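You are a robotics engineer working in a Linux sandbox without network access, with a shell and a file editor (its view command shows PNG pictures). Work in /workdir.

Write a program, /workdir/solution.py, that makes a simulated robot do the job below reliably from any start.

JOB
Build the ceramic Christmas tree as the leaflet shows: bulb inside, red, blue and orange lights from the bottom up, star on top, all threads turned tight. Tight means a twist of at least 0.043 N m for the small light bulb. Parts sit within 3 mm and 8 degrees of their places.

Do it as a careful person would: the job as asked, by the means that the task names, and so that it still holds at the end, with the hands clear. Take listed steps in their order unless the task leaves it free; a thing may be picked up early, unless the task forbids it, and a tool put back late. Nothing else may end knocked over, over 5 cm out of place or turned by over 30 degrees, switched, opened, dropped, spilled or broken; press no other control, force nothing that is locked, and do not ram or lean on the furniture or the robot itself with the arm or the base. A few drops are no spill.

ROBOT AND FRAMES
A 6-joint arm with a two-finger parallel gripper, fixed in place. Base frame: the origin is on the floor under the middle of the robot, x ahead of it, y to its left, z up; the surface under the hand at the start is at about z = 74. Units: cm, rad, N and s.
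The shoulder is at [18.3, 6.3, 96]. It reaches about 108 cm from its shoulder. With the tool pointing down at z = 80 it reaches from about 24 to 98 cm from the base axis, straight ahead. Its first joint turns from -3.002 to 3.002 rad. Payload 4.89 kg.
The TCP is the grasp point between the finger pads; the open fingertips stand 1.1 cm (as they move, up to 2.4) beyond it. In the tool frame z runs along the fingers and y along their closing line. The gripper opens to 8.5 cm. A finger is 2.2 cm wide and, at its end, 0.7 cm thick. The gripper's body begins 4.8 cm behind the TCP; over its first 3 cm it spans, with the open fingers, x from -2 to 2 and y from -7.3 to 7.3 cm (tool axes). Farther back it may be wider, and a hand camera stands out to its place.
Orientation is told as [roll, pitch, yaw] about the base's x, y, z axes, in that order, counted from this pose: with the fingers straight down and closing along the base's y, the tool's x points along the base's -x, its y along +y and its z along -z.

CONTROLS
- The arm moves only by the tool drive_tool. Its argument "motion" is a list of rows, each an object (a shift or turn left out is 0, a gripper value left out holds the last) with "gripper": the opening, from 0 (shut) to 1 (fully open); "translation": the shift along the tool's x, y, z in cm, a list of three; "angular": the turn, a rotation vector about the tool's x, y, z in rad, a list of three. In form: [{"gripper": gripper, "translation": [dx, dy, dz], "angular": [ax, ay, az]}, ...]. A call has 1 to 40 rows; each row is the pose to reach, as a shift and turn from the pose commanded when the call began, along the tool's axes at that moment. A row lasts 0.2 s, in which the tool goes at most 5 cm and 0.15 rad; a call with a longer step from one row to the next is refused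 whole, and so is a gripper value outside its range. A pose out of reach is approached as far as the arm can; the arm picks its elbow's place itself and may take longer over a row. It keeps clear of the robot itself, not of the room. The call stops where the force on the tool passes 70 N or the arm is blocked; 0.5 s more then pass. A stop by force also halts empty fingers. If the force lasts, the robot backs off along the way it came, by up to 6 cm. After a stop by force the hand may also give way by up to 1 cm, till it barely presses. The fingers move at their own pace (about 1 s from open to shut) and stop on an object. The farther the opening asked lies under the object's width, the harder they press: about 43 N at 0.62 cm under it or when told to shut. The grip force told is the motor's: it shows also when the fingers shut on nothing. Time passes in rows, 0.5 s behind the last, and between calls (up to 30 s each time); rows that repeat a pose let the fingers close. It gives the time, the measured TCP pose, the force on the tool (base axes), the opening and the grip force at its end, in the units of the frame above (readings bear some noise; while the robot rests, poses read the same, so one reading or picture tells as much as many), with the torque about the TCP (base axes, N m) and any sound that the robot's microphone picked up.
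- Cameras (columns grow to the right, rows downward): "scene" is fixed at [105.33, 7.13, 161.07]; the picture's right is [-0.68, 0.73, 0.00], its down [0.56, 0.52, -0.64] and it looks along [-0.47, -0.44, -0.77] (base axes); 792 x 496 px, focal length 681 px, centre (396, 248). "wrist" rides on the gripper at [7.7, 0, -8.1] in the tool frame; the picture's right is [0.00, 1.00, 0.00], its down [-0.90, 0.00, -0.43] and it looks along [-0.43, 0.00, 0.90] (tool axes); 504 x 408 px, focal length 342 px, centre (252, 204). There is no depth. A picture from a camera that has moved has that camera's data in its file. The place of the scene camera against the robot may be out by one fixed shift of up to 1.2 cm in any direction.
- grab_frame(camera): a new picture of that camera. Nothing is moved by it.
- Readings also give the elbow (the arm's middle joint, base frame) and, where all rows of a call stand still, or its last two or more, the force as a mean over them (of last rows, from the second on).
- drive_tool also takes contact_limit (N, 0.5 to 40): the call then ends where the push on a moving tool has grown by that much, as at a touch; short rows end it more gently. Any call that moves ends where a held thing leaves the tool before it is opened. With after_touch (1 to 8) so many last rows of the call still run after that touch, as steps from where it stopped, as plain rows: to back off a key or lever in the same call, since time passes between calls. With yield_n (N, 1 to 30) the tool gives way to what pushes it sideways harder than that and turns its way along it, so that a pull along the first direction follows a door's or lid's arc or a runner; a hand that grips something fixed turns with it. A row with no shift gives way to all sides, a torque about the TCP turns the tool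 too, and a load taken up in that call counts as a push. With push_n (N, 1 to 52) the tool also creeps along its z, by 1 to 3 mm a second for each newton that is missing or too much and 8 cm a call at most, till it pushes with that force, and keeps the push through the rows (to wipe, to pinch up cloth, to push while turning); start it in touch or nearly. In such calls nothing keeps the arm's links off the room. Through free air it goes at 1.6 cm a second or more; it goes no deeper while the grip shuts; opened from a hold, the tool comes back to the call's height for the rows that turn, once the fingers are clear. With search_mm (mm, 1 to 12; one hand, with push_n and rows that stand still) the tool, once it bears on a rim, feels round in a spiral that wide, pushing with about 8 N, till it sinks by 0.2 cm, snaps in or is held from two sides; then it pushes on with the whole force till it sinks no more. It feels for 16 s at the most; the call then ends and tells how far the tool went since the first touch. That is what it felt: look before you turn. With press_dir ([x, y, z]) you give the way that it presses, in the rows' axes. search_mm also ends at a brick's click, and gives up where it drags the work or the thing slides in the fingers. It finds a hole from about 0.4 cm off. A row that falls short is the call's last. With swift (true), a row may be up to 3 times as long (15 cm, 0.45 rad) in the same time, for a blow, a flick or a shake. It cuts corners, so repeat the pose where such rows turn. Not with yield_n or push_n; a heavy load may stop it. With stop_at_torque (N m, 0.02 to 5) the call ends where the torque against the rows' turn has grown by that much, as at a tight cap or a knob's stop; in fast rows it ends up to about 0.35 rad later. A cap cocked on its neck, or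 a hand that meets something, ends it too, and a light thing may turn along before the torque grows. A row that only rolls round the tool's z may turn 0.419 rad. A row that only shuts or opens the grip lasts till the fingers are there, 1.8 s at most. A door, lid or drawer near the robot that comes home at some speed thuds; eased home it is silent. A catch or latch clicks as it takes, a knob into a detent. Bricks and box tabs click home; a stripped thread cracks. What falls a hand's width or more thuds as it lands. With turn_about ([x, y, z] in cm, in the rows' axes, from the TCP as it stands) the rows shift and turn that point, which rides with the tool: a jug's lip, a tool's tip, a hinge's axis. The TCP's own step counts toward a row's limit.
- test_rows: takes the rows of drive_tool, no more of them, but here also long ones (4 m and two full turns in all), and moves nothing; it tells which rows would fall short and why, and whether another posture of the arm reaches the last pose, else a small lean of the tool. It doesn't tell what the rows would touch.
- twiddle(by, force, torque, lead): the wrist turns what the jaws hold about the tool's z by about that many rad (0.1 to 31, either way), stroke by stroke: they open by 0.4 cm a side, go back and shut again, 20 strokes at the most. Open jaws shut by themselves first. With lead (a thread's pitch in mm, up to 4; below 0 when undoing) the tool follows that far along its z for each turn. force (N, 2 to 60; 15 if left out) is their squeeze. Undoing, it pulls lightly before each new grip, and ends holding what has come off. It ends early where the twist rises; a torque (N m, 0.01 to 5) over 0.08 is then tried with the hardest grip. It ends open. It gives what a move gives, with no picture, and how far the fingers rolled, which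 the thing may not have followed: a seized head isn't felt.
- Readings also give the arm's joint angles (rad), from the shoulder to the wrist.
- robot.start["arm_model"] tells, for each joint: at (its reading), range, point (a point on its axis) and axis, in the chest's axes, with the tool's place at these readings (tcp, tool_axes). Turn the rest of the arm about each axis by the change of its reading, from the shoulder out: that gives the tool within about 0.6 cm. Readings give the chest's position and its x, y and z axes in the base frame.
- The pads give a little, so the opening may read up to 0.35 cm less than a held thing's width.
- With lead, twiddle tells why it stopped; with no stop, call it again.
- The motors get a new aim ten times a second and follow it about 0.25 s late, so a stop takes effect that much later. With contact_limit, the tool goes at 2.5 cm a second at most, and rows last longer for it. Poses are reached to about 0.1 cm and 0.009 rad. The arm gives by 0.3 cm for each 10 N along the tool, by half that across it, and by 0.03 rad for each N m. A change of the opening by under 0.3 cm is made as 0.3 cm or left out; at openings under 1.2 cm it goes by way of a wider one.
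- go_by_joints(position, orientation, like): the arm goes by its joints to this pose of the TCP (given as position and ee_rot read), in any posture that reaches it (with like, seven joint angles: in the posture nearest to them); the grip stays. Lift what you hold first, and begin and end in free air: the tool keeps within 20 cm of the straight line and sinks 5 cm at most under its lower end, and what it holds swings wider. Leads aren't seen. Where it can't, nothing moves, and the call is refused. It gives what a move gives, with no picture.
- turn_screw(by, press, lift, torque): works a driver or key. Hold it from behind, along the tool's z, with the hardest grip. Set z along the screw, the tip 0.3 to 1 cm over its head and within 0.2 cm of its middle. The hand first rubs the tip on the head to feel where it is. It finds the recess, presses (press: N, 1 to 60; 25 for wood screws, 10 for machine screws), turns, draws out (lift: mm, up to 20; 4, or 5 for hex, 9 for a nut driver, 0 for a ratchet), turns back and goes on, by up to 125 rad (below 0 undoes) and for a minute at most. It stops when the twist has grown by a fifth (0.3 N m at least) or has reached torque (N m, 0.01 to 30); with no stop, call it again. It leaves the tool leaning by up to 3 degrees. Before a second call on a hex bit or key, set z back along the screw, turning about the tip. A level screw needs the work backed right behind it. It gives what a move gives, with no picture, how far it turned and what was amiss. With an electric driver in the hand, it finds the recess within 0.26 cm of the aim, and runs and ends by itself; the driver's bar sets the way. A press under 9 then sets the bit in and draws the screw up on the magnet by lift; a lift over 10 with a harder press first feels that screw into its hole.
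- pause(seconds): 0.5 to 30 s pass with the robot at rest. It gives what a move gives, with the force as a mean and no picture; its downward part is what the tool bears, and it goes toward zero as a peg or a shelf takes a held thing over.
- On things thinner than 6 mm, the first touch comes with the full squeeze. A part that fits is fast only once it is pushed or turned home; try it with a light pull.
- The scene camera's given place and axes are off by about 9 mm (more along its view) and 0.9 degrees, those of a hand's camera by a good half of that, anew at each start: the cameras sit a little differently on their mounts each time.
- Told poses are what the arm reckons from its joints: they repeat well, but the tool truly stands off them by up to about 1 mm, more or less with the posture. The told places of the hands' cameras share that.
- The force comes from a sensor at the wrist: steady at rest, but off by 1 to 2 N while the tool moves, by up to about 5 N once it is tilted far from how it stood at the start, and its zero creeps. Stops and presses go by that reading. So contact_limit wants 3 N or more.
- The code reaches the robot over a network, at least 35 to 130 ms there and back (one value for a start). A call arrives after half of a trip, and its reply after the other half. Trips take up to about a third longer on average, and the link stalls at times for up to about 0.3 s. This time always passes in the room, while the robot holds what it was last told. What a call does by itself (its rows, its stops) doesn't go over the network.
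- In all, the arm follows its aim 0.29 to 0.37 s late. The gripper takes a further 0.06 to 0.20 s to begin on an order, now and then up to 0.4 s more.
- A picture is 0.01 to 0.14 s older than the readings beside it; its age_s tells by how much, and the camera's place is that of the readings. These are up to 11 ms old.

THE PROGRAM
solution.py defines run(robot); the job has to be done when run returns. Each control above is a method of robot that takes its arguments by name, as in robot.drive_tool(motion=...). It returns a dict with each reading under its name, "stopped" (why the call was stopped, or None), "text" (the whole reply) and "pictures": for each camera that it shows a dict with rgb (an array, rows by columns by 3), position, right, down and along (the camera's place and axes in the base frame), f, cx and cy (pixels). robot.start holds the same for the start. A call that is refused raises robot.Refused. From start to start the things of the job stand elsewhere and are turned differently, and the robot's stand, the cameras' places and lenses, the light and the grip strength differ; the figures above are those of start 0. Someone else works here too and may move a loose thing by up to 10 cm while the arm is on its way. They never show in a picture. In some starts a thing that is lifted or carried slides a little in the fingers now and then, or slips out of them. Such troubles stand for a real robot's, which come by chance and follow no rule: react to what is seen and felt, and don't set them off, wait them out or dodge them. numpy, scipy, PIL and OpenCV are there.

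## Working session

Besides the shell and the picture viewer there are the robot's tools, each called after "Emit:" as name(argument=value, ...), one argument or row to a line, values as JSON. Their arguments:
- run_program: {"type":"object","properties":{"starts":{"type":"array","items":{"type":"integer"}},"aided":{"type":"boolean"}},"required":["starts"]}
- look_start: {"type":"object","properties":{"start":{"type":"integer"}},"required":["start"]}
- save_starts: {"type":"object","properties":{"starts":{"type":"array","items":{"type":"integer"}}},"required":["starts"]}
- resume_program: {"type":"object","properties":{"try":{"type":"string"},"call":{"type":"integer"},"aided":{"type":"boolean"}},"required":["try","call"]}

Start 0 reads:
clock: 0.0
position: [44.68, -46.02, 103.95]
ee_rot: [0.001, 0.002, 0.002]
contact_force: [0.0, 0.0, 0.0]
ft_torque: [0.0, 0.0, 0.0]
opening: 8.52
grip_force: 0.0
joint angles: [-1.096, 0.25, 0.0, 1.553, 1.801, 1.571, -1.098]
elbow: [11.39, -9.01, 137.2]
chest position: [-0.01, 0.0, 96.01]
chest axes: [[1.0, 0.0, 0.0], [0.0, 1.0, 0.0], [0.0, 0.0, 1.0]]
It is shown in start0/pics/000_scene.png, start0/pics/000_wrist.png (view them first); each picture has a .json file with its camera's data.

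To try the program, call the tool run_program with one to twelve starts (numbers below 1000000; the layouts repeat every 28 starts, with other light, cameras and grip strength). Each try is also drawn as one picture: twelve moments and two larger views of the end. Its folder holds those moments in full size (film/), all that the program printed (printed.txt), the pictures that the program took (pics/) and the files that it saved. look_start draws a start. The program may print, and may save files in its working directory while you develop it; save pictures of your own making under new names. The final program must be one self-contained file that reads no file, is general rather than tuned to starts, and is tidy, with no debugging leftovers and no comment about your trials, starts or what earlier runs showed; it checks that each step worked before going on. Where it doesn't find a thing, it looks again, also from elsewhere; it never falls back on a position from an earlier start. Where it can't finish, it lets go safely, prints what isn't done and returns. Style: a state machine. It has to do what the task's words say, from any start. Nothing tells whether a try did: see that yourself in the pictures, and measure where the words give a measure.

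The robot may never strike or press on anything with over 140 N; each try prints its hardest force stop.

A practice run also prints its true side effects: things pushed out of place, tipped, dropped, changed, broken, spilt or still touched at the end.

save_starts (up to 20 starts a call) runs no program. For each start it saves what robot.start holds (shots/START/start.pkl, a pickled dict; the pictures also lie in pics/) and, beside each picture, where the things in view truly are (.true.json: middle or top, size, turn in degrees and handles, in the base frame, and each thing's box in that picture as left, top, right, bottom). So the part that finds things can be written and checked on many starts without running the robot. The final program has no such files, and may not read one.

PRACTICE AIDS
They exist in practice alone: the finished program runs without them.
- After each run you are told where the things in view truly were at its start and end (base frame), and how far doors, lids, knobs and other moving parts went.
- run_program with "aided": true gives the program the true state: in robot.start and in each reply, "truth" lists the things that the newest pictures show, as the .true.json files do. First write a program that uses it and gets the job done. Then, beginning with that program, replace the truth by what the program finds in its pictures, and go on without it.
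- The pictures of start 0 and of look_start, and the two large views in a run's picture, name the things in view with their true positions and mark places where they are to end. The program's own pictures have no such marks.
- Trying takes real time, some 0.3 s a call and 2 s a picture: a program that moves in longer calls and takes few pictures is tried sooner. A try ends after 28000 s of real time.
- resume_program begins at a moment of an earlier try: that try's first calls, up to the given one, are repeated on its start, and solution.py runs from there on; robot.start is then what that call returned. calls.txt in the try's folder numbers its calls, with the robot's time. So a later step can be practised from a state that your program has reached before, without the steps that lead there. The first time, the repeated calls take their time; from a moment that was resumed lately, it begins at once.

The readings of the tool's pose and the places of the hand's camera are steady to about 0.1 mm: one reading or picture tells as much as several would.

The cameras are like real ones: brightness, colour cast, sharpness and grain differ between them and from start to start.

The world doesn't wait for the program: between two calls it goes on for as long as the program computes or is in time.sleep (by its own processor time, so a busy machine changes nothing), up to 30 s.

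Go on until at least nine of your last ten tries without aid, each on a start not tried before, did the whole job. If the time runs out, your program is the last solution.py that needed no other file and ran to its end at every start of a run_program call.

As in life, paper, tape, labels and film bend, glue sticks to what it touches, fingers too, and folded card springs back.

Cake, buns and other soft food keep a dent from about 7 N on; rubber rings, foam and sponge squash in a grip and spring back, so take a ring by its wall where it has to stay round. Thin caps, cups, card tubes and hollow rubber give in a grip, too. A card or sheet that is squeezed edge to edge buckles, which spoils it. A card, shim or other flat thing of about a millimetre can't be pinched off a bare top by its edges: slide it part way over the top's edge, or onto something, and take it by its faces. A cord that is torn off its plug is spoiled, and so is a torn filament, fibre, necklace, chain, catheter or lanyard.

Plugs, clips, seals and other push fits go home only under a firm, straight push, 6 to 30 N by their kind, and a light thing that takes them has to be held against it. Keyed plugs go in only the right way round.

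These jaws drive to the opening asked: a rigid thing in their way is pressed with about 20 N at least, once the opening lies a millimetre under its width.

```bash
cd /workdir; ls -laR . | head -50; cat start0/pics/*.json; nproc; python3 -c "import cv2, scipy, numpy; print(cv2.__version__, scipy.__version__, numpy.__version__)"; pip list 2>/dev/null
```

```text
.:
total 16
drwxr-xr-x  4 agent agent 4096 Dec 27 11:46 .
drwxr-xr-x 22 root  root  4096 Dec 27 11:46 ..
drwxr-xr-x  2 agent agent 4096 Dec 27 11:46 pics
drwxr-xr-x  3 agent agent 4096 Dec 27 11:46 start0

./pics:
total 8
drwxr-xr-x 2 agent agent 4096 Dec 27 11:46 .
drwxr-xr-x 4 agent agent 4096 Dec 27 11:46 ..

./start0:
total 12
drwxr-xr-x 3 agent agent 4096 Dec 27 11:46 .
drwxr-xr-x 4 agent agent 4096 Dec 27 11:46 ..
drwxr-xr-x 2 agent agent 4096 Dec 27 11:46 pics

./start0/pics:
total 900
drwxr-xr-x 2 agent agent   4096 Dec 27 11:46 .
drwxr-xr-x 3 agent agent   4096 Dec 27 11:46 ..
-rw-r--r-- 1 agent agent    195 Jan  1  1970 000_scene.json
-rw-r--r-- 1 agent agent 643461 Jan  1  1970 000_scene.png
-rw-r--r-- 1 agent agent    192 Jan  1  1970 000_wrist.json
-rw-r--r-- 1 agent agent 255312 Jan  1  1970 000_wrist.png
{"position": [105.33, 7.13, 161.07], "right": [-0.6818, 0.7315, 0.0], "down": [0.5624, 0.5242, -0.6395], "along": [-0.4678, -0.436, -0.7688], "f": 681.4, "cx": 396.0, "cy": 248.0, "age_s": 0.051}{"position": [36.97, -46.07, 112.1], "right": [-0.002, 1.0, 0.0025], "down": [0.9033, 0.0007, 0.4292], "along": [0.4292, 0.0031, -0.9033], "f": 342.5, "cx": 252.0, "cy": 204.0, "age_s": 0.055}2
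4.12.0 1.16.1 2.3.5
```

View /workdir/start0/pics/000_scene.png

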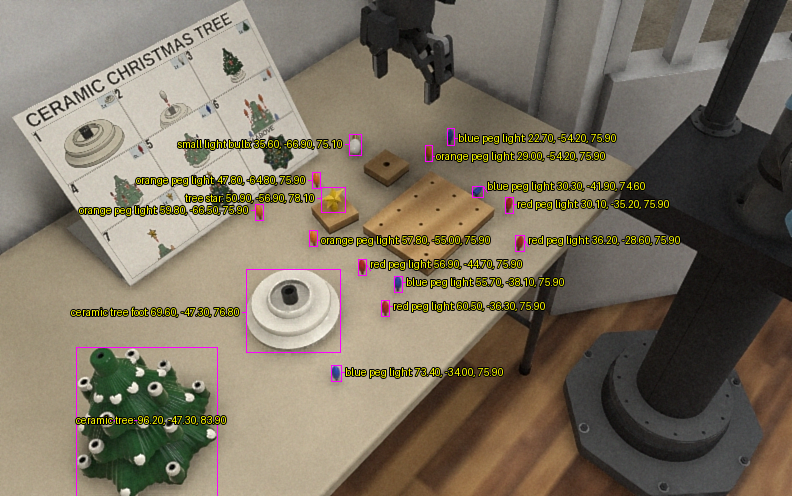

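View /workdir/start0/pics/000_wrist.png

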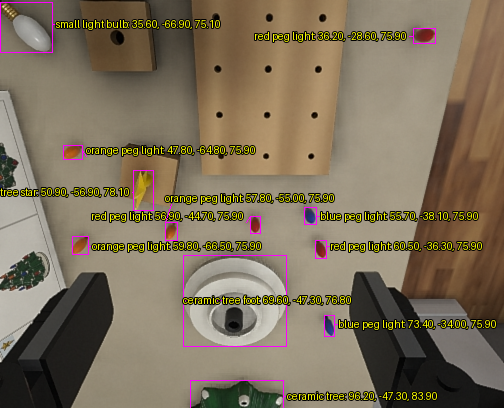

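Emit:
save_starts(
  starts=[0,1,2,3,4,5,6,7,8,9,10,11,12,13],
)

```text
shots/0: start.pkl, pics/000_scene.true.json, pics/000_wrist.true.json
shots/1: start.pkl, pics/000_scene.true.json, pics/000_wrist.true.json
shots/2: start.pkl, pics/000_scene.true.json, pics/000_wrist.true.json
shots/3: start.pkl, pics/000_scene.true.json, pics/000_wrist.true.json
shots/4: start.pkl, pics/000_scene.true.json, pics/000_wrist.true.json
shots/5: start.pkl, pics/000_scene.true.json, pics/000_wrist.true.json
shots/6: start.pkl, pics/000_scene.true.json, pics/000_wrist.true.json
shots/7: start.pkl, pics/000_scene.true.json, pics/000_wrist.true.json
shots/8: start.pkl, pics/000_scene.true.json, pics/000_wrist.true.json
shots/9: start.pkl, pics/000_scene.true.json, pics/000_wrist.true.json
shots/10: start.pkl, pics/000_scene.true.json, pics/000_wrist.true.json
shots/11: start.pkl, pics/000_scene.true.json, pics/000_wrist.true.json
shots/12: start.pkl, pics/000_scene.true.json, pics/000_wrist.true.json
shots/13: start.pkl, pics/000_scene.true.json, pics/000_wrist.true.json
```

Emit:
look_start(
  start=1,
)

```text
clock: 0.0
position: [3.69, -55.91, 109.39]
ee_rot: [0.0, 0.002, 0.0]
contact_force: [0.0, 0.0, 0.0]
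ft_torque: [0.0, 0.0, 0.0]
opening: 8.52
grip_force: 0.1
joint angles: [-1.854, 0.127, 0.0, 1.56, 1.688, 1.573, -1.854]
elbow: [5.2, -5.39, 138.19]
chest position: [0.0, -0.01, 96.0]
chest axes: [[1.0, 0.0, 0.0], [0.0, 1.0, 0.0], [0.0, 0.0, 1.0]]
pictures: runs/002_start1/pics/000_scene.png, runs/002_start1/pics/000_wrist.png
```

```bash
cd /workdir; ls shots/0 shots/0/pics; cat shots/0/pics/000_scene.true.json; echo; python3 -c "
import pickle
s=pickle.load(open('shots/0/start.pkl','rb'))
for k,v in s.items():
    if k!='pictures': print(k,':',v)
print({c:{k:(v if k!='rgb' else v.shape) for k,v in p.items()} for c,p in s['pictures'].items()})
"
```

```text
shots/0:
pics
start.pkl

shots/0/pics:
000_scene.json
000_scene.png
000_scene.true.json
000_wrist.json
000_wrist.png
000_wrist.true.json
{"time_s": 0.0, "things": [{"name": "ceramic tree foot", "centre": [69.6, -47.3, 76.8], "size": [14.4, 14.4, 5.7], "yaw": -9.0, "tilt": 0, "foot_top_z": [74.0, 79.7], "box": [246, 269, 340, 352]}, {"name": "ceramic tree", "centre": [96.2, -47.3, 83.9], "size": [18.8, 18.8, 19.9], "yaw": -98.0, "tilt": 0, "foot_top_z": [74.0, 93.9], "box": [76, 347, 217, 496]}, {"name": "red peg light", "centre": [56.9, -44.7, 75.9], "size": [1.3, 1.3, 3.8], "yaw": 164.0, "tilt": 0, "foot_top_z": [74.0, 77.8], "box": [358, 259, 366, 275]}, {"name": "red peg light", "centre": [36.2, -28.6, 75.9], "size": [1.3, 1.3, 3.8], "yaw": -101.0, "tilt": 0, "foot_top_z": [74.0, 77.8], "box": [515, 235, 524, 251]}, {"name": "red peg light", "centre": [60.5, -36.3, 75.9], "size": [1.3, 1.3, 3.8], "yaw": -114.0, "tilt": 0, "foot_top_z": [74.0, 77.8], "box": [381, 300, 389, 316]}, {"name": "red peg light", "centre": [30.1, -35.2, 75.9], "size": [1.3, 1.3, 3.8], "yaw": 123.0, "tilt": 0, "foot_top_z": [74.0, 77.8], "box":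 [505, 197, 513, 213]}, {"name": "blue peg light", "centre": [22.7, -54.2, 75.9], "size": [1.3, 1.3, 3.8], "yaw": -46.0, "tilt": 0, "foot_top_z": [74.0, 77.8], "box": [447, 128, 454, 145]}, {"name": "blue peg light", "centre": [30.3, -41.9, 74.6], "size": [1.3, 1.3, 3.8], "yaw": 94.0, "tilt": 90, "foot_top_z": [73.8, 75.4], "box": [472, 186, 483, 197]}, {"name": "blue peg light", "centre": [73.4, -34.0, 75.9], "size": [1.3, 1.3, 3.8], "yaw": -81.0, "tilt": 0, "foot_top_z": [74.0, 77.8], "box": [331, 365, 341, 381]}, {"name": "blue peg light", "centre": [55.7, -38.1, 75.9], "size": [1.3, 1.3, 3.8], "yaw": -120.0, "tilt": 0, "foot_top_z": [74.0, 77.8], "box": [394, 276, 402, 292]}, {"name": "orange peg light", "centre": [57.8, -55.0, 75.9], "size": [1.3, 1.3, 3.8], "yaw": -64.0, "tilt": 0, "foot_top_z": [74.0, 77.8], "box": [309, 230, 317, 246]}, {"name": "orange peg light", "centre": [29.0, -54.2, 75.9], "size": [1.3, 1.3, 3.8], "yaw": -81.0, "tilt": 0, "foot_top_z": [74.0, 77.8], "box": [425, 145, 432, 161]}, {"name": "orange peg light", "centre": [59.8, -66.5, 75.9], "size": [1.3, 1.3, 3.8], "yaw": 69.0, "tilt": 0, "foot_top_z": [74.0, 77.8], "box": [255, 204, 263, 220]}, {"name": "orange peg light", "centre": [47.8, -64.8, 75.9], "size": [1.3, 1.3, 3.8], "yaw": 112.0, "tilt": 0, "foot_top_z": [74.0, 77.8], "box": [312, 172, 320, 188]}, {"name": "tree star", "centre": [50.9, -56.9, 78.1], "size": [4.8, 1.2, 6.7], "yaw": 167.0, "tilt": 0, "foot_top_z": [74.8, 81.5], "box": [321, 187, 345, 212]}, {"name": "small light bulb", "centre": [35.6, -66.9, 75.1], "size": [2.2, 2.2, 5.2], "yaw": -138.0, "tilt": 90, "foot_top_z": [74.0, 76.2], "box": [349, 134, 361, 155]}]}
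stopped : None
text : clock: 0.0
position: [44.68, -46.02, 103.95]
ee_rot: [0.001, 0.002, 0.002]
contact_force: [0.0, 0.0, 0.0]
ft_torque: [0.0, 0.0, 0.0]
opening: 8.52
grip_force: 0.0
joint angles: [-1.096, 0.25, 0.0, 1.553, 1.801, 1.571, -1.098]
elbow: [11.39, -9.01, 137.2]
chest position: [-0.01, 0.0, 96.01]
chest axes: [[1.0, 0.0, 0.0], [0.0, 1.0, 0.0], [0.0, 0.0, 1.0]]
clock : 0.0
position : [44.68, -46.02, 103.95]
ee_rot : [0.001, 0.002, 0.002]
contact_force : [0.0, 0.0, 0.0]
ft_torque : [0.0, 0.0, 0.0]
opening : 8.52
grip_force : 0.0
joint angles : [-1.096, 0.25, 0.0, 1.553, 1.801, 1.571, -1.098]
elbow : [11.39, -9.01, 137.2]
chest position : [-0.01, 0.0, 96.01]
chest axes : [[1.0, 0.0, 0.0], [0.0, 1.0, 0.0], [0.0, 0.0, 1.0]]
arm_model : {'at': [-1.09624, 0.24976, 0.0, 1.55317, 1.80135, 1.57132, -1.09851], 'range': [[-2.96706, 2.96706], [-1.65806, 1.95477], [0.0, 0.0], [0.03491, 2.86234], [-1.15192, 4.76475], [-2.96706, 2.96706], [-3.05433, 3.05433]], 'point': [[6.0, 0.0, 0.0], [18.28, 6.31, 0.0], [18.28, 6.31, 0.0], [11.42, -9.02, 41.18], [28.85, -42.96, 32.16], [40.15, -37.15, 32.16], [44.71, -46.04, 22.15]], 'axis': [[0.0, 0.0, 1.0], [0.8895, 0.4569, 0.0], [0.0, 0.0, 0.0], [0.8895, 0.4569, 0.0], [-0.8895, -0.4569, 0.0], [-0.4569, 0.8895, 0.0016], [-0.0011, 0.0012, -1.0]], 'slides': [False, False, False, False, False, False, False], 'tcp': [44.69, -46.02, 7.94], 'tool_axes': [[-1.0, -0.0022, 0.0011], [-0.0022, 1.0, 0.0012], [-0.0011, 0.0012, -1.0]]}
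{'scene': {'position': array([105.33,   7.13, 161.07]), 'right': array([-0.6818,  0.7315,  0.    ]), 'down': array([ 0.5624,  0.5242, -0.6395]), 'along': array([-0.4678, -0.436 , -0.7688]), 'f': 681.4, 'cx': 396.0, 'cy': 248.0, 'age_s': 0.051, 'rgb': (496, 792, 3)}, 'wrist': {'position': array([ 36.97, -46.07, 112.1 ]), 'right': array([-0.002 ,  1.    ,  0.0025]), 'down': array([9.033e-01, 7.000e-04, 4.292e-01]), 'along': array([ 0.4292,  0.0031, -0.9033]), 'f': 342.5, 'cx': 252.0, 'cy': 204.0, 'age_s': 0.055, 'rgb': (408, 504, 3)}}
```

View /workdir/runs/002_start1/pics/000_scene.png

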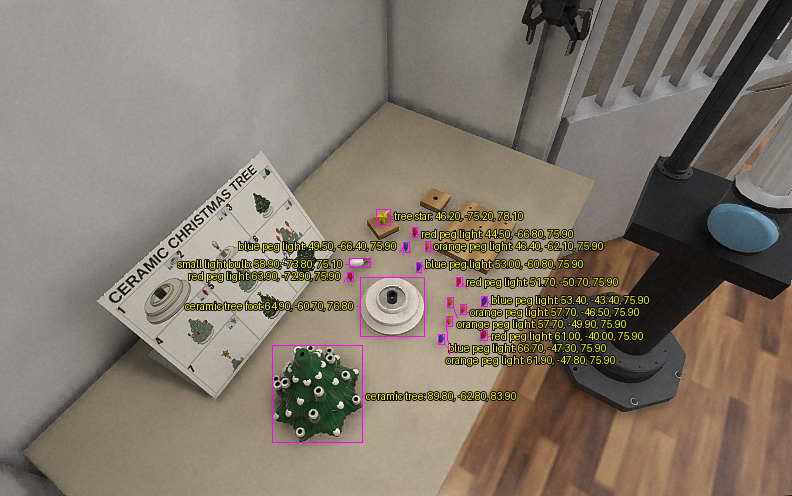

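View /workdir/runs/002_start1/pics/000_wrist.png

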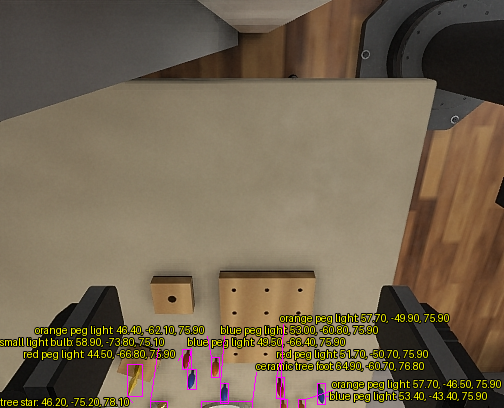

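Emit:
save_starts(
  starts=[14,15,16,17,18,19,20,21,22,23,24,25,26,27],
)

```text
shots/14: start.pkl, pics/000_scene.true.json, pics/000_wrist.true.json
shots/15: start.pkl, pics/000_scene.true.json, pics/000_wrist.true.json
shots/16: start.pkl, pics/000_scene.true.json, pics/000_wrist.true.json
shots/17: start.pkl, pics/000_scene.true.json, pics/000_wrist.true.json
shots/18: start.pkl, pics/000_scene.true.json, pics/000_wrist.true.json
shots/19: start.pkl, pics/000_scene.true.json, pics/000_wrist.true.json
shots/20: start.pkl, pics/000_scene.true.json, pics/000_wrist.true.json
shots/21: start.pkl, pics/000_scene.true.json, pics/000_wrist.true.json
shots/22: start.pkl, pics/000_scene.true.json, pics/000_wrist.true.json
shots/23: start.pkl, pics/000_scene.true.json, pics/000_wrist.true.json
shots/24: start.pkl, pics/000_scene.true.json, pics/000_wrist.true.json
shots/25: start.pkl, pics/000_scene.true.json, pics/000_wrist.true.json
shots/26: start.pkl, pics/000_scene.true.json, pics/000_wrist.true.json
shots/27: start.pkl, pics/000_scene.true.json, pics/000_wrist.true.json
```

```bash
cd /workdir; mkdir -p dev tmp; cat > dev/summ.py <<'E'
import json,pickle,numpy as np,sys
for s in range(28):
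    try: st=pickle.load(open(f'shots/{s}/start.pkl','rb'))
    except: continue
    T={}
    th=json.load(open(f'shots/{s}/pics/000_scene.true.json'))['things']
    print('---',s,'tcp',st['position'],st['ee_rot'],'sh',st['arm_model']['point'][1],st['chest position'],'cam',st['pictures']['scene']['position'],st['pictures']['scene']['f'],st['pictures']['wrist']['f'],len(th))
    for t in th:
        if 'peg' in t['name'] and t['tilt']==0: continue
        print('   ',t['name'],t['centre'],t['size'],t['yaw'],t['tilt'],t['foot_top_z'])
E
python3 dev/summ.py
```

```text
--- 0 tcp [44.68, -46.02, 103.95] [0.001, 0.002, 0.002] sh [18.28, 6.31, 0.0] [-0.01, 0.0, 96.01] cam [105.33   7.13 161.07] 681.4 342.5 16
    ceramic tree foot [69.6, -47.3, 76.8] [14.4, 14.4, 5.7] -9.0 0 [74.0, 79.7]
    ceramic tree [96.2, -47.3, 83.9] [18.8, 18.8, 19.9] -98.0 0 [74.0, 93.9]
    blue peg light [30.3, -41.9, 74.6] [1.3, 1.3, 3.8] 94.0 90 [73.8, 75.4]
    tree star [50.9, -56.9, 78.1] [4.8, 1.2, 6.7] 167.0 0 [74.8, 81.5]
    small light bulb [35.6, -66.9, 75.1] [2.2, 2.2, 5.2] -138.0 90 [74.0, 76.2]
--- 1 tcp [3.69, -55.91, 109.39] [0.0, 0.002, 0.0] sh [19.25, -3.85, 0.0] [0.0, -0.01, 96.0] cam [109.22 -31.2  166.83] 460.0 342.5 16
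    ceramic tree foot [64.9, -60.7, 76.8] [14.4, 14.4, 5.7] -173.0 0 [74.0, 79.7]
    ceramic tree [89.8, -62.8, 83.9] [18.8, 18.8, 19.9] -72.0 0 [74.0, 93.9]
    tree star [46.2, -75.2, 78.1] [4.8, 1.2, 6.7] 154.0 0 [74.8, 81.5]
    small light bulb [58.9, -73.8, 75.1] [2.2, 2.2, 5.2] 134.0 90 [74.0, 76.2]
--- 2 tcp [43.07, -33.01, 105.66] [0.001, 0.0, 0.0] sh [17.62, 7.44, 0.0] [0.0, 0.0, 96.01] cam [116.18  -9.2  163.07] 593.4 342.5 16
    ceramic tree foot [67.4, -51.9, 76.8] [14.4, 14.4, 5.7] 24.0 0 [74.0, 79.7]
    ceramic tree [94.4, -48.7, 83.9] [18.8, 18.8, 19.9] 167.0 0 [74.0, 93.9]
    red peg light [47.0, -51.0, 76.7] [1.3, 1.3, 3.8] -146.0 2 [74.7, 78.6]
    tree star [51.2, -60.1, 78.1] [4.8, 1.2, 6.7] -176.0 0 [74.8, 81.5]
    small light bulb [47.4, -29.4, 75.1] [2.2, 2.2, 5.2] 145.0 90 [74.0, 76.2]
--- 3 tcp [27.4, -43.11, 105.04] [-0.002, 0.002, 0.0] sh [19.58, 2.46, 0.0] [0.01, -0.01, 95.98] cam [112.12 -23.78 166.38] 483.3 342.5 16
    ceramic tree foot [67.1, -50.8, 76.8] [14.4, 14.4, 5.7] 88.0 0 [74.0, 79.7]
    ceramic tree [95.7, -55.1, 83.9] [18.8, 18.8, 19.9] 40.0 0 [74.0, 93.9]
    tree star [43.4, -72.4, 78.1] [4.8, 1.2, 6.7] 176.0 0 [74.8, 81.5]
    small light bulb [62.3, -65.2, 75.1] [2.2, 2.2, 5.2] 111.0 90 [74.0, 76.2]
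--- 4 tcp [61.4, -6.99, 106.79] [-0.002, 0.0, 0.0] sh [10.95, 12.88, 0.0] [0.01, 0.0, 95.99] cam [  4.24 -19.63 161.09] 681.4 342.5 16
    ceramic tree foot [67.8, -63.8, 76.8] [14.4, 14.4, 5.7] 87.0 0 [74.0, 79.7]
    ceramic tree [94.1, -59.1, 83.9] [18.8, 18.8, 19.9] 29.0 0 [74.0, 93.9]
    tree star [39.9, -67.8, 78.1] [4.8, 1.2, 6.7] 180.0 0 [74.8, 81.5]
    small light bulb [52.5, -49.5, 75.1] [2.2, 2.2, 5.2] -100.0 90 [74.0, 76.2]
--- 5 tcp [34.86, -36.3, 105.31] [-0.002, 0.0, 0.0] sh [18.82, 5.11, 0.0] [0.01, 0.01, 96.0] cam [106.62  -2.93 148.53] 627.2 342.5 16
    ceramic tree foot [64.3, -49.1, 76.8] [14.4, 14.4, 5.7] 3.0 0 [74.0, 79.7]
    ceramic tree [87.4, -49.0, 83.9] [18.8, 18.8, 19.9] -167.0 0 [74.0, 93.9]
    tree star [45.1, -58.5, 78.1] [4.8, 1.2, 6.7] 166.0 0 [74.8, 81.5]
    small light bulb [37.4, -30.8, 75.1] [2.2, 2.2, 5.2] -118.0 90 [74.0, 76.2]
--- 6 tcp [4.37, -47.27, 106.54] [0.0, 0.0, 0.0] sh [19.09, -4.36, 0.0] [-0.01, -0.01, 96.0] cam [ 86.95 -27.32 182.45] 458.7 342.5 13
    ceramic tree foot [67.8, -45.6, 76.8] [14.4, 14.4, 5.7] 34.0 0 [74.0, 79.7]
    ceramic tree [98.8, -50.7, 83.9] [18.8, 18.8, 19.9] 74.0 0 [74.0, 93.9]
    tree star [47.7, -67.0, 78.1] [4.8, 1.2, 6.7] 179.0 0 [74.8, 81.5]
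    small light bulb [34.6, -73.4, 75.1] [2.2, 2.2, 5.2] 24.0 90 [74.0, 76.2]
--- 7 tcp [62.55, -3.67, 106.77] [0.0, 0.0, 0.0] sh [10.13, 13.17, 0.0] [0.01, -0.01, 96.02] cam [114.63  19.43 197.1 ] 681.4 342.5 16
    ceramic tree foot [66.7, -50.6, 76.8] [14.4, 14.4, 5.7] -131.0 0 [74.0, 79.7]
    ceramic tree [94.3, -52.3, 83.9] [18.8, 18.8, 19.9] -75.0 0 [74.0, 93.9]
    tree star [44.8, -55.7, 78.1] [4.8, 1.2, 6.7] -179.0 0 [74.8, 81.5]
    small light bulb [49.3, -63.9, 75.1] [2.2, 2.2, 5.2] 86.0 90 [74.0, 76.2]
--- 8 tcp [56.11, -30.25, 101.53] [0.0, 0.0, -0.002] sh [15.65, 9.87, 0.0] [-0.02, -0.0, 95.99] cam [ 85.92 -16.73 176.96] 596.0 342.5 16
    ceramic tree foot [70.3, -49.0, 76.8] [14.4, 14.4, 5.7] 173.0 0 [74.0, 79.7]
    ceramic tree [99.6, -48.1, 83.9] [18.8, 18.8, 19.9] 38.0 0 [74.0, 93.9]
    red peg light [34.0, -52.4, 74.6] [1.3, 1.3, 3.8] -2.0 90 [73.8, 75.4]
    blue peg light [47.8, -31.4, 74.6] [1.3, 1.3, 3.8] 16.0 90 [73.8, 75.4]
    tree star [47.2, -61.8, 78.1] [4.8, 1.2, 6.7] -178.0 0 [74.8, 81.5]
    small light bulb [35.6, -30.2, 75.1] [2.2, 2.2, 5.2] 130.0 90 [74.0, 76.2]
--- 9 tcp [53.8, 3.71, 109.55] [0.0, 0.0, 0.0] sh [8.82, 13.51, 0.0] [0.0, -0.0, 96.0] cam [ 13.92  -7.38 169.21] 600.5 342.5 16
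    ceramic tree foot [73.6, -35.1, 76.8] [14.4, 14.4, 5.7] -82.0 0 [74.0, 79.7]
    ceramic tree [101.4, -45.8, 83.9] [18.8, 18.8, 19.9] 57.0 0 [74.0, 93.9]
    tree star [50.6, -63.3, 78.1] [4.8, 1.2, 6.7] 164.0 0 [74.8, 81.5]
    small light bulb [60.5, -40.0, 75.1] [2.2, 2.2, 5.2] 85.0 90 [74.0, 76.2]
--- 10 tcp [56.26, -14.85, 100.0] [0.0, 0.0, 0.0] sh [13.16, 11.8, 0.0] [-0.01, 0.01, 95.99] cam [104.03 -32.63 166.22] 475.6 342.5 16
    ceramic tree foot [64.4, -59.1, 76.8] [14.4, 14.4, 5.7] -86.0 0 [74.0, 79.7]
    ceramic tree [88.1, -56.3, 83.9] [18.8, 18.8, 19.9] -3.0 0 [74.0, 93.9]
    blue peg light [42.1, -54.3, 76.7] [1.3, 1.3, 3.8] 127.0 4 [74.7, 78.6]
    tree star [38.9, -68.6, 78.1] [4.8, 1.2, 6.7] -155.0 0 [74.8, 81.5]
    small light bulb [29.3, -84.4, 75.1] [2.2, 2.2, 5.2] 80.0 90 [74.0, 76.2]
--- 11 tcp [30.44, -49.25, 104.22] [0.0, 0.0, 0.0] sh [19.48, 2.94, 0.0] [-0.0, -0.0, 95.98] cam [ 52.87 -16.98 179.82] 661.4 342.5 16
    ceramic tree foot [61.1, -58.3, 76.8] [14.4, 14.4, 5.7] -172.0 0 [74.0, 79.7]
    ceramic tree [86.8, -52.0, 83.9] [18.8, 18.8, 19.9] -14.0 0 [74.0, 93.9]
    tree star [35.0, -62.6, 78.1] [4.8, 1.2, 6.7] -178.0 0 [74.8, 81.5]
    small light bulb [27.2, -72.2, 75.1] [2.2, 2.2, 5.2] 154.0 90 [74.0, 76.2]
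--- 12 tcp [41.3, -20.27, 109.49] [-0.002, 0.002, 0.0] sh [16.41, 9.06, 0.0] [-0.0, 0.0, 96.01] cam [ 41.97 -82.39 139.96] 584.8 342.5 16
    ceramic tree foot [82.7, -6.3, 76.8] [14.4, 14.4, 5.7] -62.0 0 [74.0, 79.7]
    ceramic tree [66.2, 20.7, 83.9] [18.8, 18.8, 19.9] 11.0 0 [74.0, 93.9]
    tree star [82.1, -21.4, 78.1] [4.8, 1.2, 6.7] -87.0 0 [74.8, 81.5]
    small light bulb [75.5, -46.8, 75.1] [2.2, 2.2, 5.2] -118.0 90 [74.0, 76.2]
--- 13 tcp [30.43, -49.66, 104.66] [0.002, 0.0, 0.0] sh [19.49, 2.91, 0.0] [0.01, 0.01, 96.0] cam [ 99.25   3.04 162.91] 644.2 342.5 16
    ceramic tree foot [61.1, -55.9, 76.8] [14.4, 14.4, 5.7] -57.0 0 [74.0, 79.7]
    ceramic tree [87.3, -50.9, 83.9] [18.8, 18.8, 19.9] 55.0 0 [74.0, 93.9]
    tree star [44.0, -74.7, 78.1] [4.8, 1.2, 6.7] 174.0 0 [74.8, 81.5]
    small light bulb [20.8, -33.7, 75.1] [2.2, 2.2, 5.2] 152.0 90 [74.0, 76.2]
--- 14 tcp [9.53, -37.6, 104.54] [0.0, 0.002, 0.0] sh [19.31, -3.65, 0.0] [-0.03, 0.01, 95.99] cam [113.17  -4.61 157.67] 504.8 342.5 16
    ceramic tree foot [68.5, -49.7, 76.8] [14.4, 14.4, 5.7] -108.0 0 [74.0, 79.7]
    ceramic tree [92.7, -47.5, 83.9] [18.8, 18.8, 19.9] -149.0 0 [74.0, 93.9]
    tree star [49.6, -56.0, 78.1] [4.8, 1.2, 6.7] 166.0 0 [74.8, 81.5]
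    small light bulb [22.1, -52.7, 75.1] [2.2, 2.2, 5.2] 128.0 90 [74.0, 76.2]
--- 15 tcp [33.56, -40.6, 105.78] [0.0, 0.0, 0.0] sh [19.1, 4.34, 0.0] [-0.01, -0.0, 96.0] cam [121.77 -19.65 166.91] 504.7 342.5 16
    ceramic tree foot [78.1, -48.1, 76.8] [14.4, 14.4, 5.7] -147.0 0 [74.0, 79.7]
    ceramic tree [101.6, -40.5, 83.9] [18.8, 18.8, 19.9] -91.0 0 [74.0, 93.9]
    tree star [57.6, -57.0, 78.1] [4.8, 1.2, 6.7] -158.0 0 [74.8, 81.5]
    small light bulb [68.9, -66.3, 75.1] [2.2, 2.2, 5.2] -12.0 90 [74.0, 76.2]
--- 16 tcp [53.35, -12.0, 99.57] [0.0, 0.0, 0.0] sh [12.93, 11.94, 0.0] [-0.01, 0.01, 96.02] cam [ 11.88 -29.26 164.57] 545.9 342.5 16
    ceramic tree foot [67.3, -58.2, 76.8] [14.4, 14.4, 5.7] -144.0 0 [74.0, 79.7]
    ceramic tree [91.3, -49.8, 83.9] [18.8, 18.8, 19.9] -75.0 0 [74.0, 93.9]
    tree star [51.6, -65.0, 78.1] [4.8, 1.2, 6.7] -170.0 0 [74.8, 81.5]
    small light bulb [26.4, -60.6, 75.1] [2.2, 2.2, 5.2] -48.0 90 [74.0, 76.2]
--- 17 tcp [9.62, -37.61, 100.93] [-0.002, 0.0, 0.0] sh [19.31, -3.63, 0.0] [0.01, 0.0, 96.0] cam [121.28  22.04 141.34] 681.4 342.5 16
    ceramic tree foot [80.5, -58.3, 76.8] [14.4, 14.4, 5.7] 86.0 0 [74.0, 79.7]
    ceramic tree [103.4, -42.7, 83.9] [18.8, 18.8, 19.9] -44.0 0 [74.0, 93.9]
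    tree star [59.1, -59.0, 78.1] [4.8, 1.2, 6.7] -162.0 0 [74.8, 81.5]
    small light bulb [38.4, -29.1, 75.1] [2.2, 2.2, 5.2] 55.0 90 [74.0, 76.2]
--- 18 tcp [56.97, -26.47, 107.28] [-0.002, 0.0, 0.0] sh [15.04, 10.43, 0.0] [-0.0, 0.0, 96.0] cam [  3.04 -32.46 156.37] 539.2 342.5 16
    ceramic tree foot [70.5, -51.7, 76.8] [14.4, 14.4, 5.7] 177.0 0 [74.0, 79.7]
    ceramic tree [92.6, -53.9, 83.9] [18.8, 18.8, 19.9] 88.0 0 [74.0, 93.9]
    tree star [45.0, -63.1, 78.1] [4.8, 1.2, 6.7] 171.0 0 [74.8, 81.5]
    small light bulb [26.7, -48.9, 75.1] [2.2, 2.2, 5.2] -83.0 90 [74.0, 76.2]
--- 19 tcp [55.57, -4.61, 105.87] [0.0, 0.0, 0.0] sh [10.93, 12.89, 0.0] [0.01, 0.01, 95.99] cam [  0.37 -24.11 169.69] 568.5 342.5 16
    ceramic tree foot [58.0, -40.1, 76.8] [14.4, 14.4, 5.7] -82.0 0 [74.0, 79.7]
    ceramic tree [84.4, -39.7, 83.9] [18.8, 18.8, 19.9] -59.0 0 [74.0, 93.9]
    tree star [43.7, -58.6, 78.1] [4.8, 1.2, 6.7] 161.0 0 [74.8, 81.5]
    small light bulb [56.9, -61.4, 75.1] [2.2, 2.2, 5.2] -129.0 90 [74.0, 76.2]
--- 20 tcp [48.9, -2.97, 102.72] [-0.002, -0.002, 0.0] sh [11.19, 12.79, 0.0] [-0.01, 0.01, 96.01] cam [ -7.34  -2.87 147.79] 594.7 342.5 16
    ceramic tree foot [65.2, -60.9, 76.8] [14.4, 14.4, 5.7] -173.0 0 [74.0, 79.7]
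    ceramic tree [87.1, -53.7, 83.9] [18.8, 18.8, 19.9] 168.0 0 [74.0, 93.9]
    orange peg light [38.3, -61.4, 76.6] [1.3, 1.3, 3.8] 87.0 10 [74.6, 78.6]
    tree star [42.3, -68.0, 78.1] [4.8, 1.2, 6.7] 152.0 0 [74.8, 81.5]
    small light bulb [19.9, -39.7, 75.1] [2.2, 2.2, 5.2] -58.0 90 [74.0, 76.2]
--- 21 tcp [16.83, -44.62, 100.2] [0.002, 0.0, 0.002] sh [19.78, -0.81, 0.0] [0.01, 0.02, 95.99] cam [ 72.09 -22.22 179.66] 631.3 342.5 16
    ceramic tree foot [60.8, -53.6, 76.8] [14.4, 14.4, 5.7] -82.0 0 [74.0, 79.7]
    ceramic tree [90.5, -48.9, 83.9] [18.8, 18.8, 19.9] -175.0 0 [74.0, 93.9]
    tree star [46.2, -56.8, 78.1] [4.8, 1.2, 6.7] -175.0 0 [74.8, 81.5]
    small light bulb [48.8, -30.7, 75.1] [2.2, 2.2, 5.2] 148.0 90 [74.0, 76.2]
--- 22 tcp [49.19, -21.56, 99.84] [-0.002, 0.0, 0.002] sh [15.35, 10.15, 0.0] [0.0, -0.0, 96.0] cam [ 64.91 -34.59 179.24] 549.9 342.5 16
    ceramic tree foot [62.7, -44.1, 76.8] [14.4, 14.4, 5.7] 114.0 0 [74.0, 79.7]
    ceramic tree [87.5, -57.6, 83.9] [18.8, 18.8, 19.9] -178.0 0 [74.0, 93.9]
    tree star [35.3, -68.7, 78.1] [4.8, 1.2, 6.7] -177.0 0 [74.8, 81.5]
    small light bulb [58.7, -60.5, 75.1] [2.2, 2.2, 5.2] 153.0 90 [74.0, 76.2]
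--- 23 tcp [35.19, -43.91, 104.19] [0.0, 0.002, -0.002] sh [19.05, 4.47, 0.0] [0.01, 0.01, 95.99] cam [110.02 -12.35 159.36] 530.7 342.5 16
    ceramic tree foot [71.4, -52.9, 76.8] [14.4, 14.4, 5.7] 165.0 0 [74.0, 79.7]
    ceramic tree [95.1, -50.9, 83.9] [18.8, 18.8, 19.9] -159.0 0 [74.0, 93.9]
    tree star [51.0, -64.7, 78.1] [4.8, 1.2, 6.7] -174.0 0 [74.8, 81.5]
    small light bulb [70.2, -69.5, 75.1] [2.2, 2.2, 5.2] 13.0 90 [74.0, 76.2]
--- 24 tcp [45.67, -43.68, 101.32] [0.0, 0.0, 0.0] sh [18.05, 6.72, 0.0] [0.02, -0.0, 96.0] cam [108.4  -13.12 149.38] 608.4 342.5 16
    ceramic tree foot [67.6, -42.4, 76.8] [14.4, 14.4, 5.7] 92.0 0 [74.0, 79.7]
    ceramic tree [75.8, -64.5, 83.9] [18.8, 18.8, 19.9] -96.0 0 [74.0, 93.9]
    tree star [38.7, -70.7, 78.1] [4.8, 1.2, 6.7] 178.0 0 [74.8, 81.5]
    small light bulb [14.5, -71.6, 75.1] [2.2, 2.2, 5.2] -24.0 90 [74.0, 76.2]
--- 25 tcp [55.34, -25.08, 101.15] [-0.002, 0.0, 0.002] sh [15.04, 10.42, 0.0] [0.0, 0.01, 95.99] cam [  -9.9  -122.5   206.07] 681.4 342.5 16
    ceramic tree foot [58.7, -14.4, 76.8] [14.4, 14.4, 5.7] 3.0 0 [74.0, 79.7]
    ceramic tree [57.8, 13.7, 83.9] [18.8, 18.8, 19.9] 112.0 0 [74.0, 93.9]
    tree star [67.0, -39.8, 78.1] [4.8, 1.2, 6.7] -95.0 0 [74.8, 81.5]
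    small light bulb [77.0, -47.8, 75.1] [2.2, 2.2, 5.2] 65.0 90 [74.0, 76.2]
--- 26 tcp [12.71, -36.69, 99.22] [0.0, 0.002, 0.0] sh [19.56, -2.56, 0.0] [-0.01, -0.0, 96.0] cam [  6.28  -6.85 159.39] 619.8 342.5 16
    ceramic tree foot [77.6, -45.7, 76.8] [14.4, 14.4, 5.7] -87.0 0 [74.0, 79.7]
    ceramic tree [102.5, -46.0, 83.9] [18.8, 18.8, 19.9] 123.0 0 [74.0, 93.9]
    orange peg light [53.0, -40.3, 76.8] [1.3, 1.3, 3.8] -165.0 16 [74.8, 78.9]
    tree star [58.5, -59.4, 78.1] [4.8, 1.2, 6.7] 153.0 0 [74.8, 81.5]
    small light bulb [58.1, -28.4, 75.1] [2.2, 2.2, 5.2] 147.0 90 [74.0, 76.2]
--- 27 tcp [64.88, 19.35, 86.79] [0.0, 0.0, 0.0] sh [4.64, 13.73, 0.0] [-0.02, -0.0, 96.0] cam [ 98.65  32.21 163.95] 681.4 342.5 16
    ceramic tree foot [62.6, -56.7, 76.8] [14.4, 14.4, 5.7] -177.0 0 [74.0, 79.7]
    ceramic tree [87.9, -54.3, 83.9] [18.8, 18.8, 19.9] -28.0 0 [74.0, 93.9]
    tree star [42.1, -67.7, 78.1] [4.8, 1.2, 6.7] 168.0 0 [74.8, 81.5]
    small light bulb [41.1, -80.3, 75.1] [2.2, 2.2, 5.2] 36.0 90 [74.0, 76.2]
```

```bash
cd /workdir; cat > dev/mont.py <<'E'
import pickle,numpy as np,cv2
for g in range(0,28,6):
    ims=[]
    for s in range(g,g+6):
        if s>=28: ims.append(np.zeros((496,792,3),np.uint8)); continue
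        st=pickle.load(open(f'shots/{s}/start.pkl','rb'))
        im=st['pictures']['scene']['rgb'][:,:,::-1].copy()
        im=cv2.resize(im,(792,496))
        cv2.putText(im,str(s),(5,25),0,1,(0,255,255),2)
        ims.append(im)
    cv2.imwrite(f'tmp/m{g}.png',np.vstack([np.hstack(ims[i:i+2]) for i in (0,2,4)]))
st=pickle.load(open(f'shots/0/start.pkl','rb'))
im=st['pictures']['scene']['rgb'][:,:,::-1]
cv2.imwrite('tmp/a.png',cv2.resize(im[0:300,0:340],None,fx=4,fy=4,interpolation=cv2.INTER_CUBIC))
E
python3 dev/mont.py
```

```text
(no output)
```

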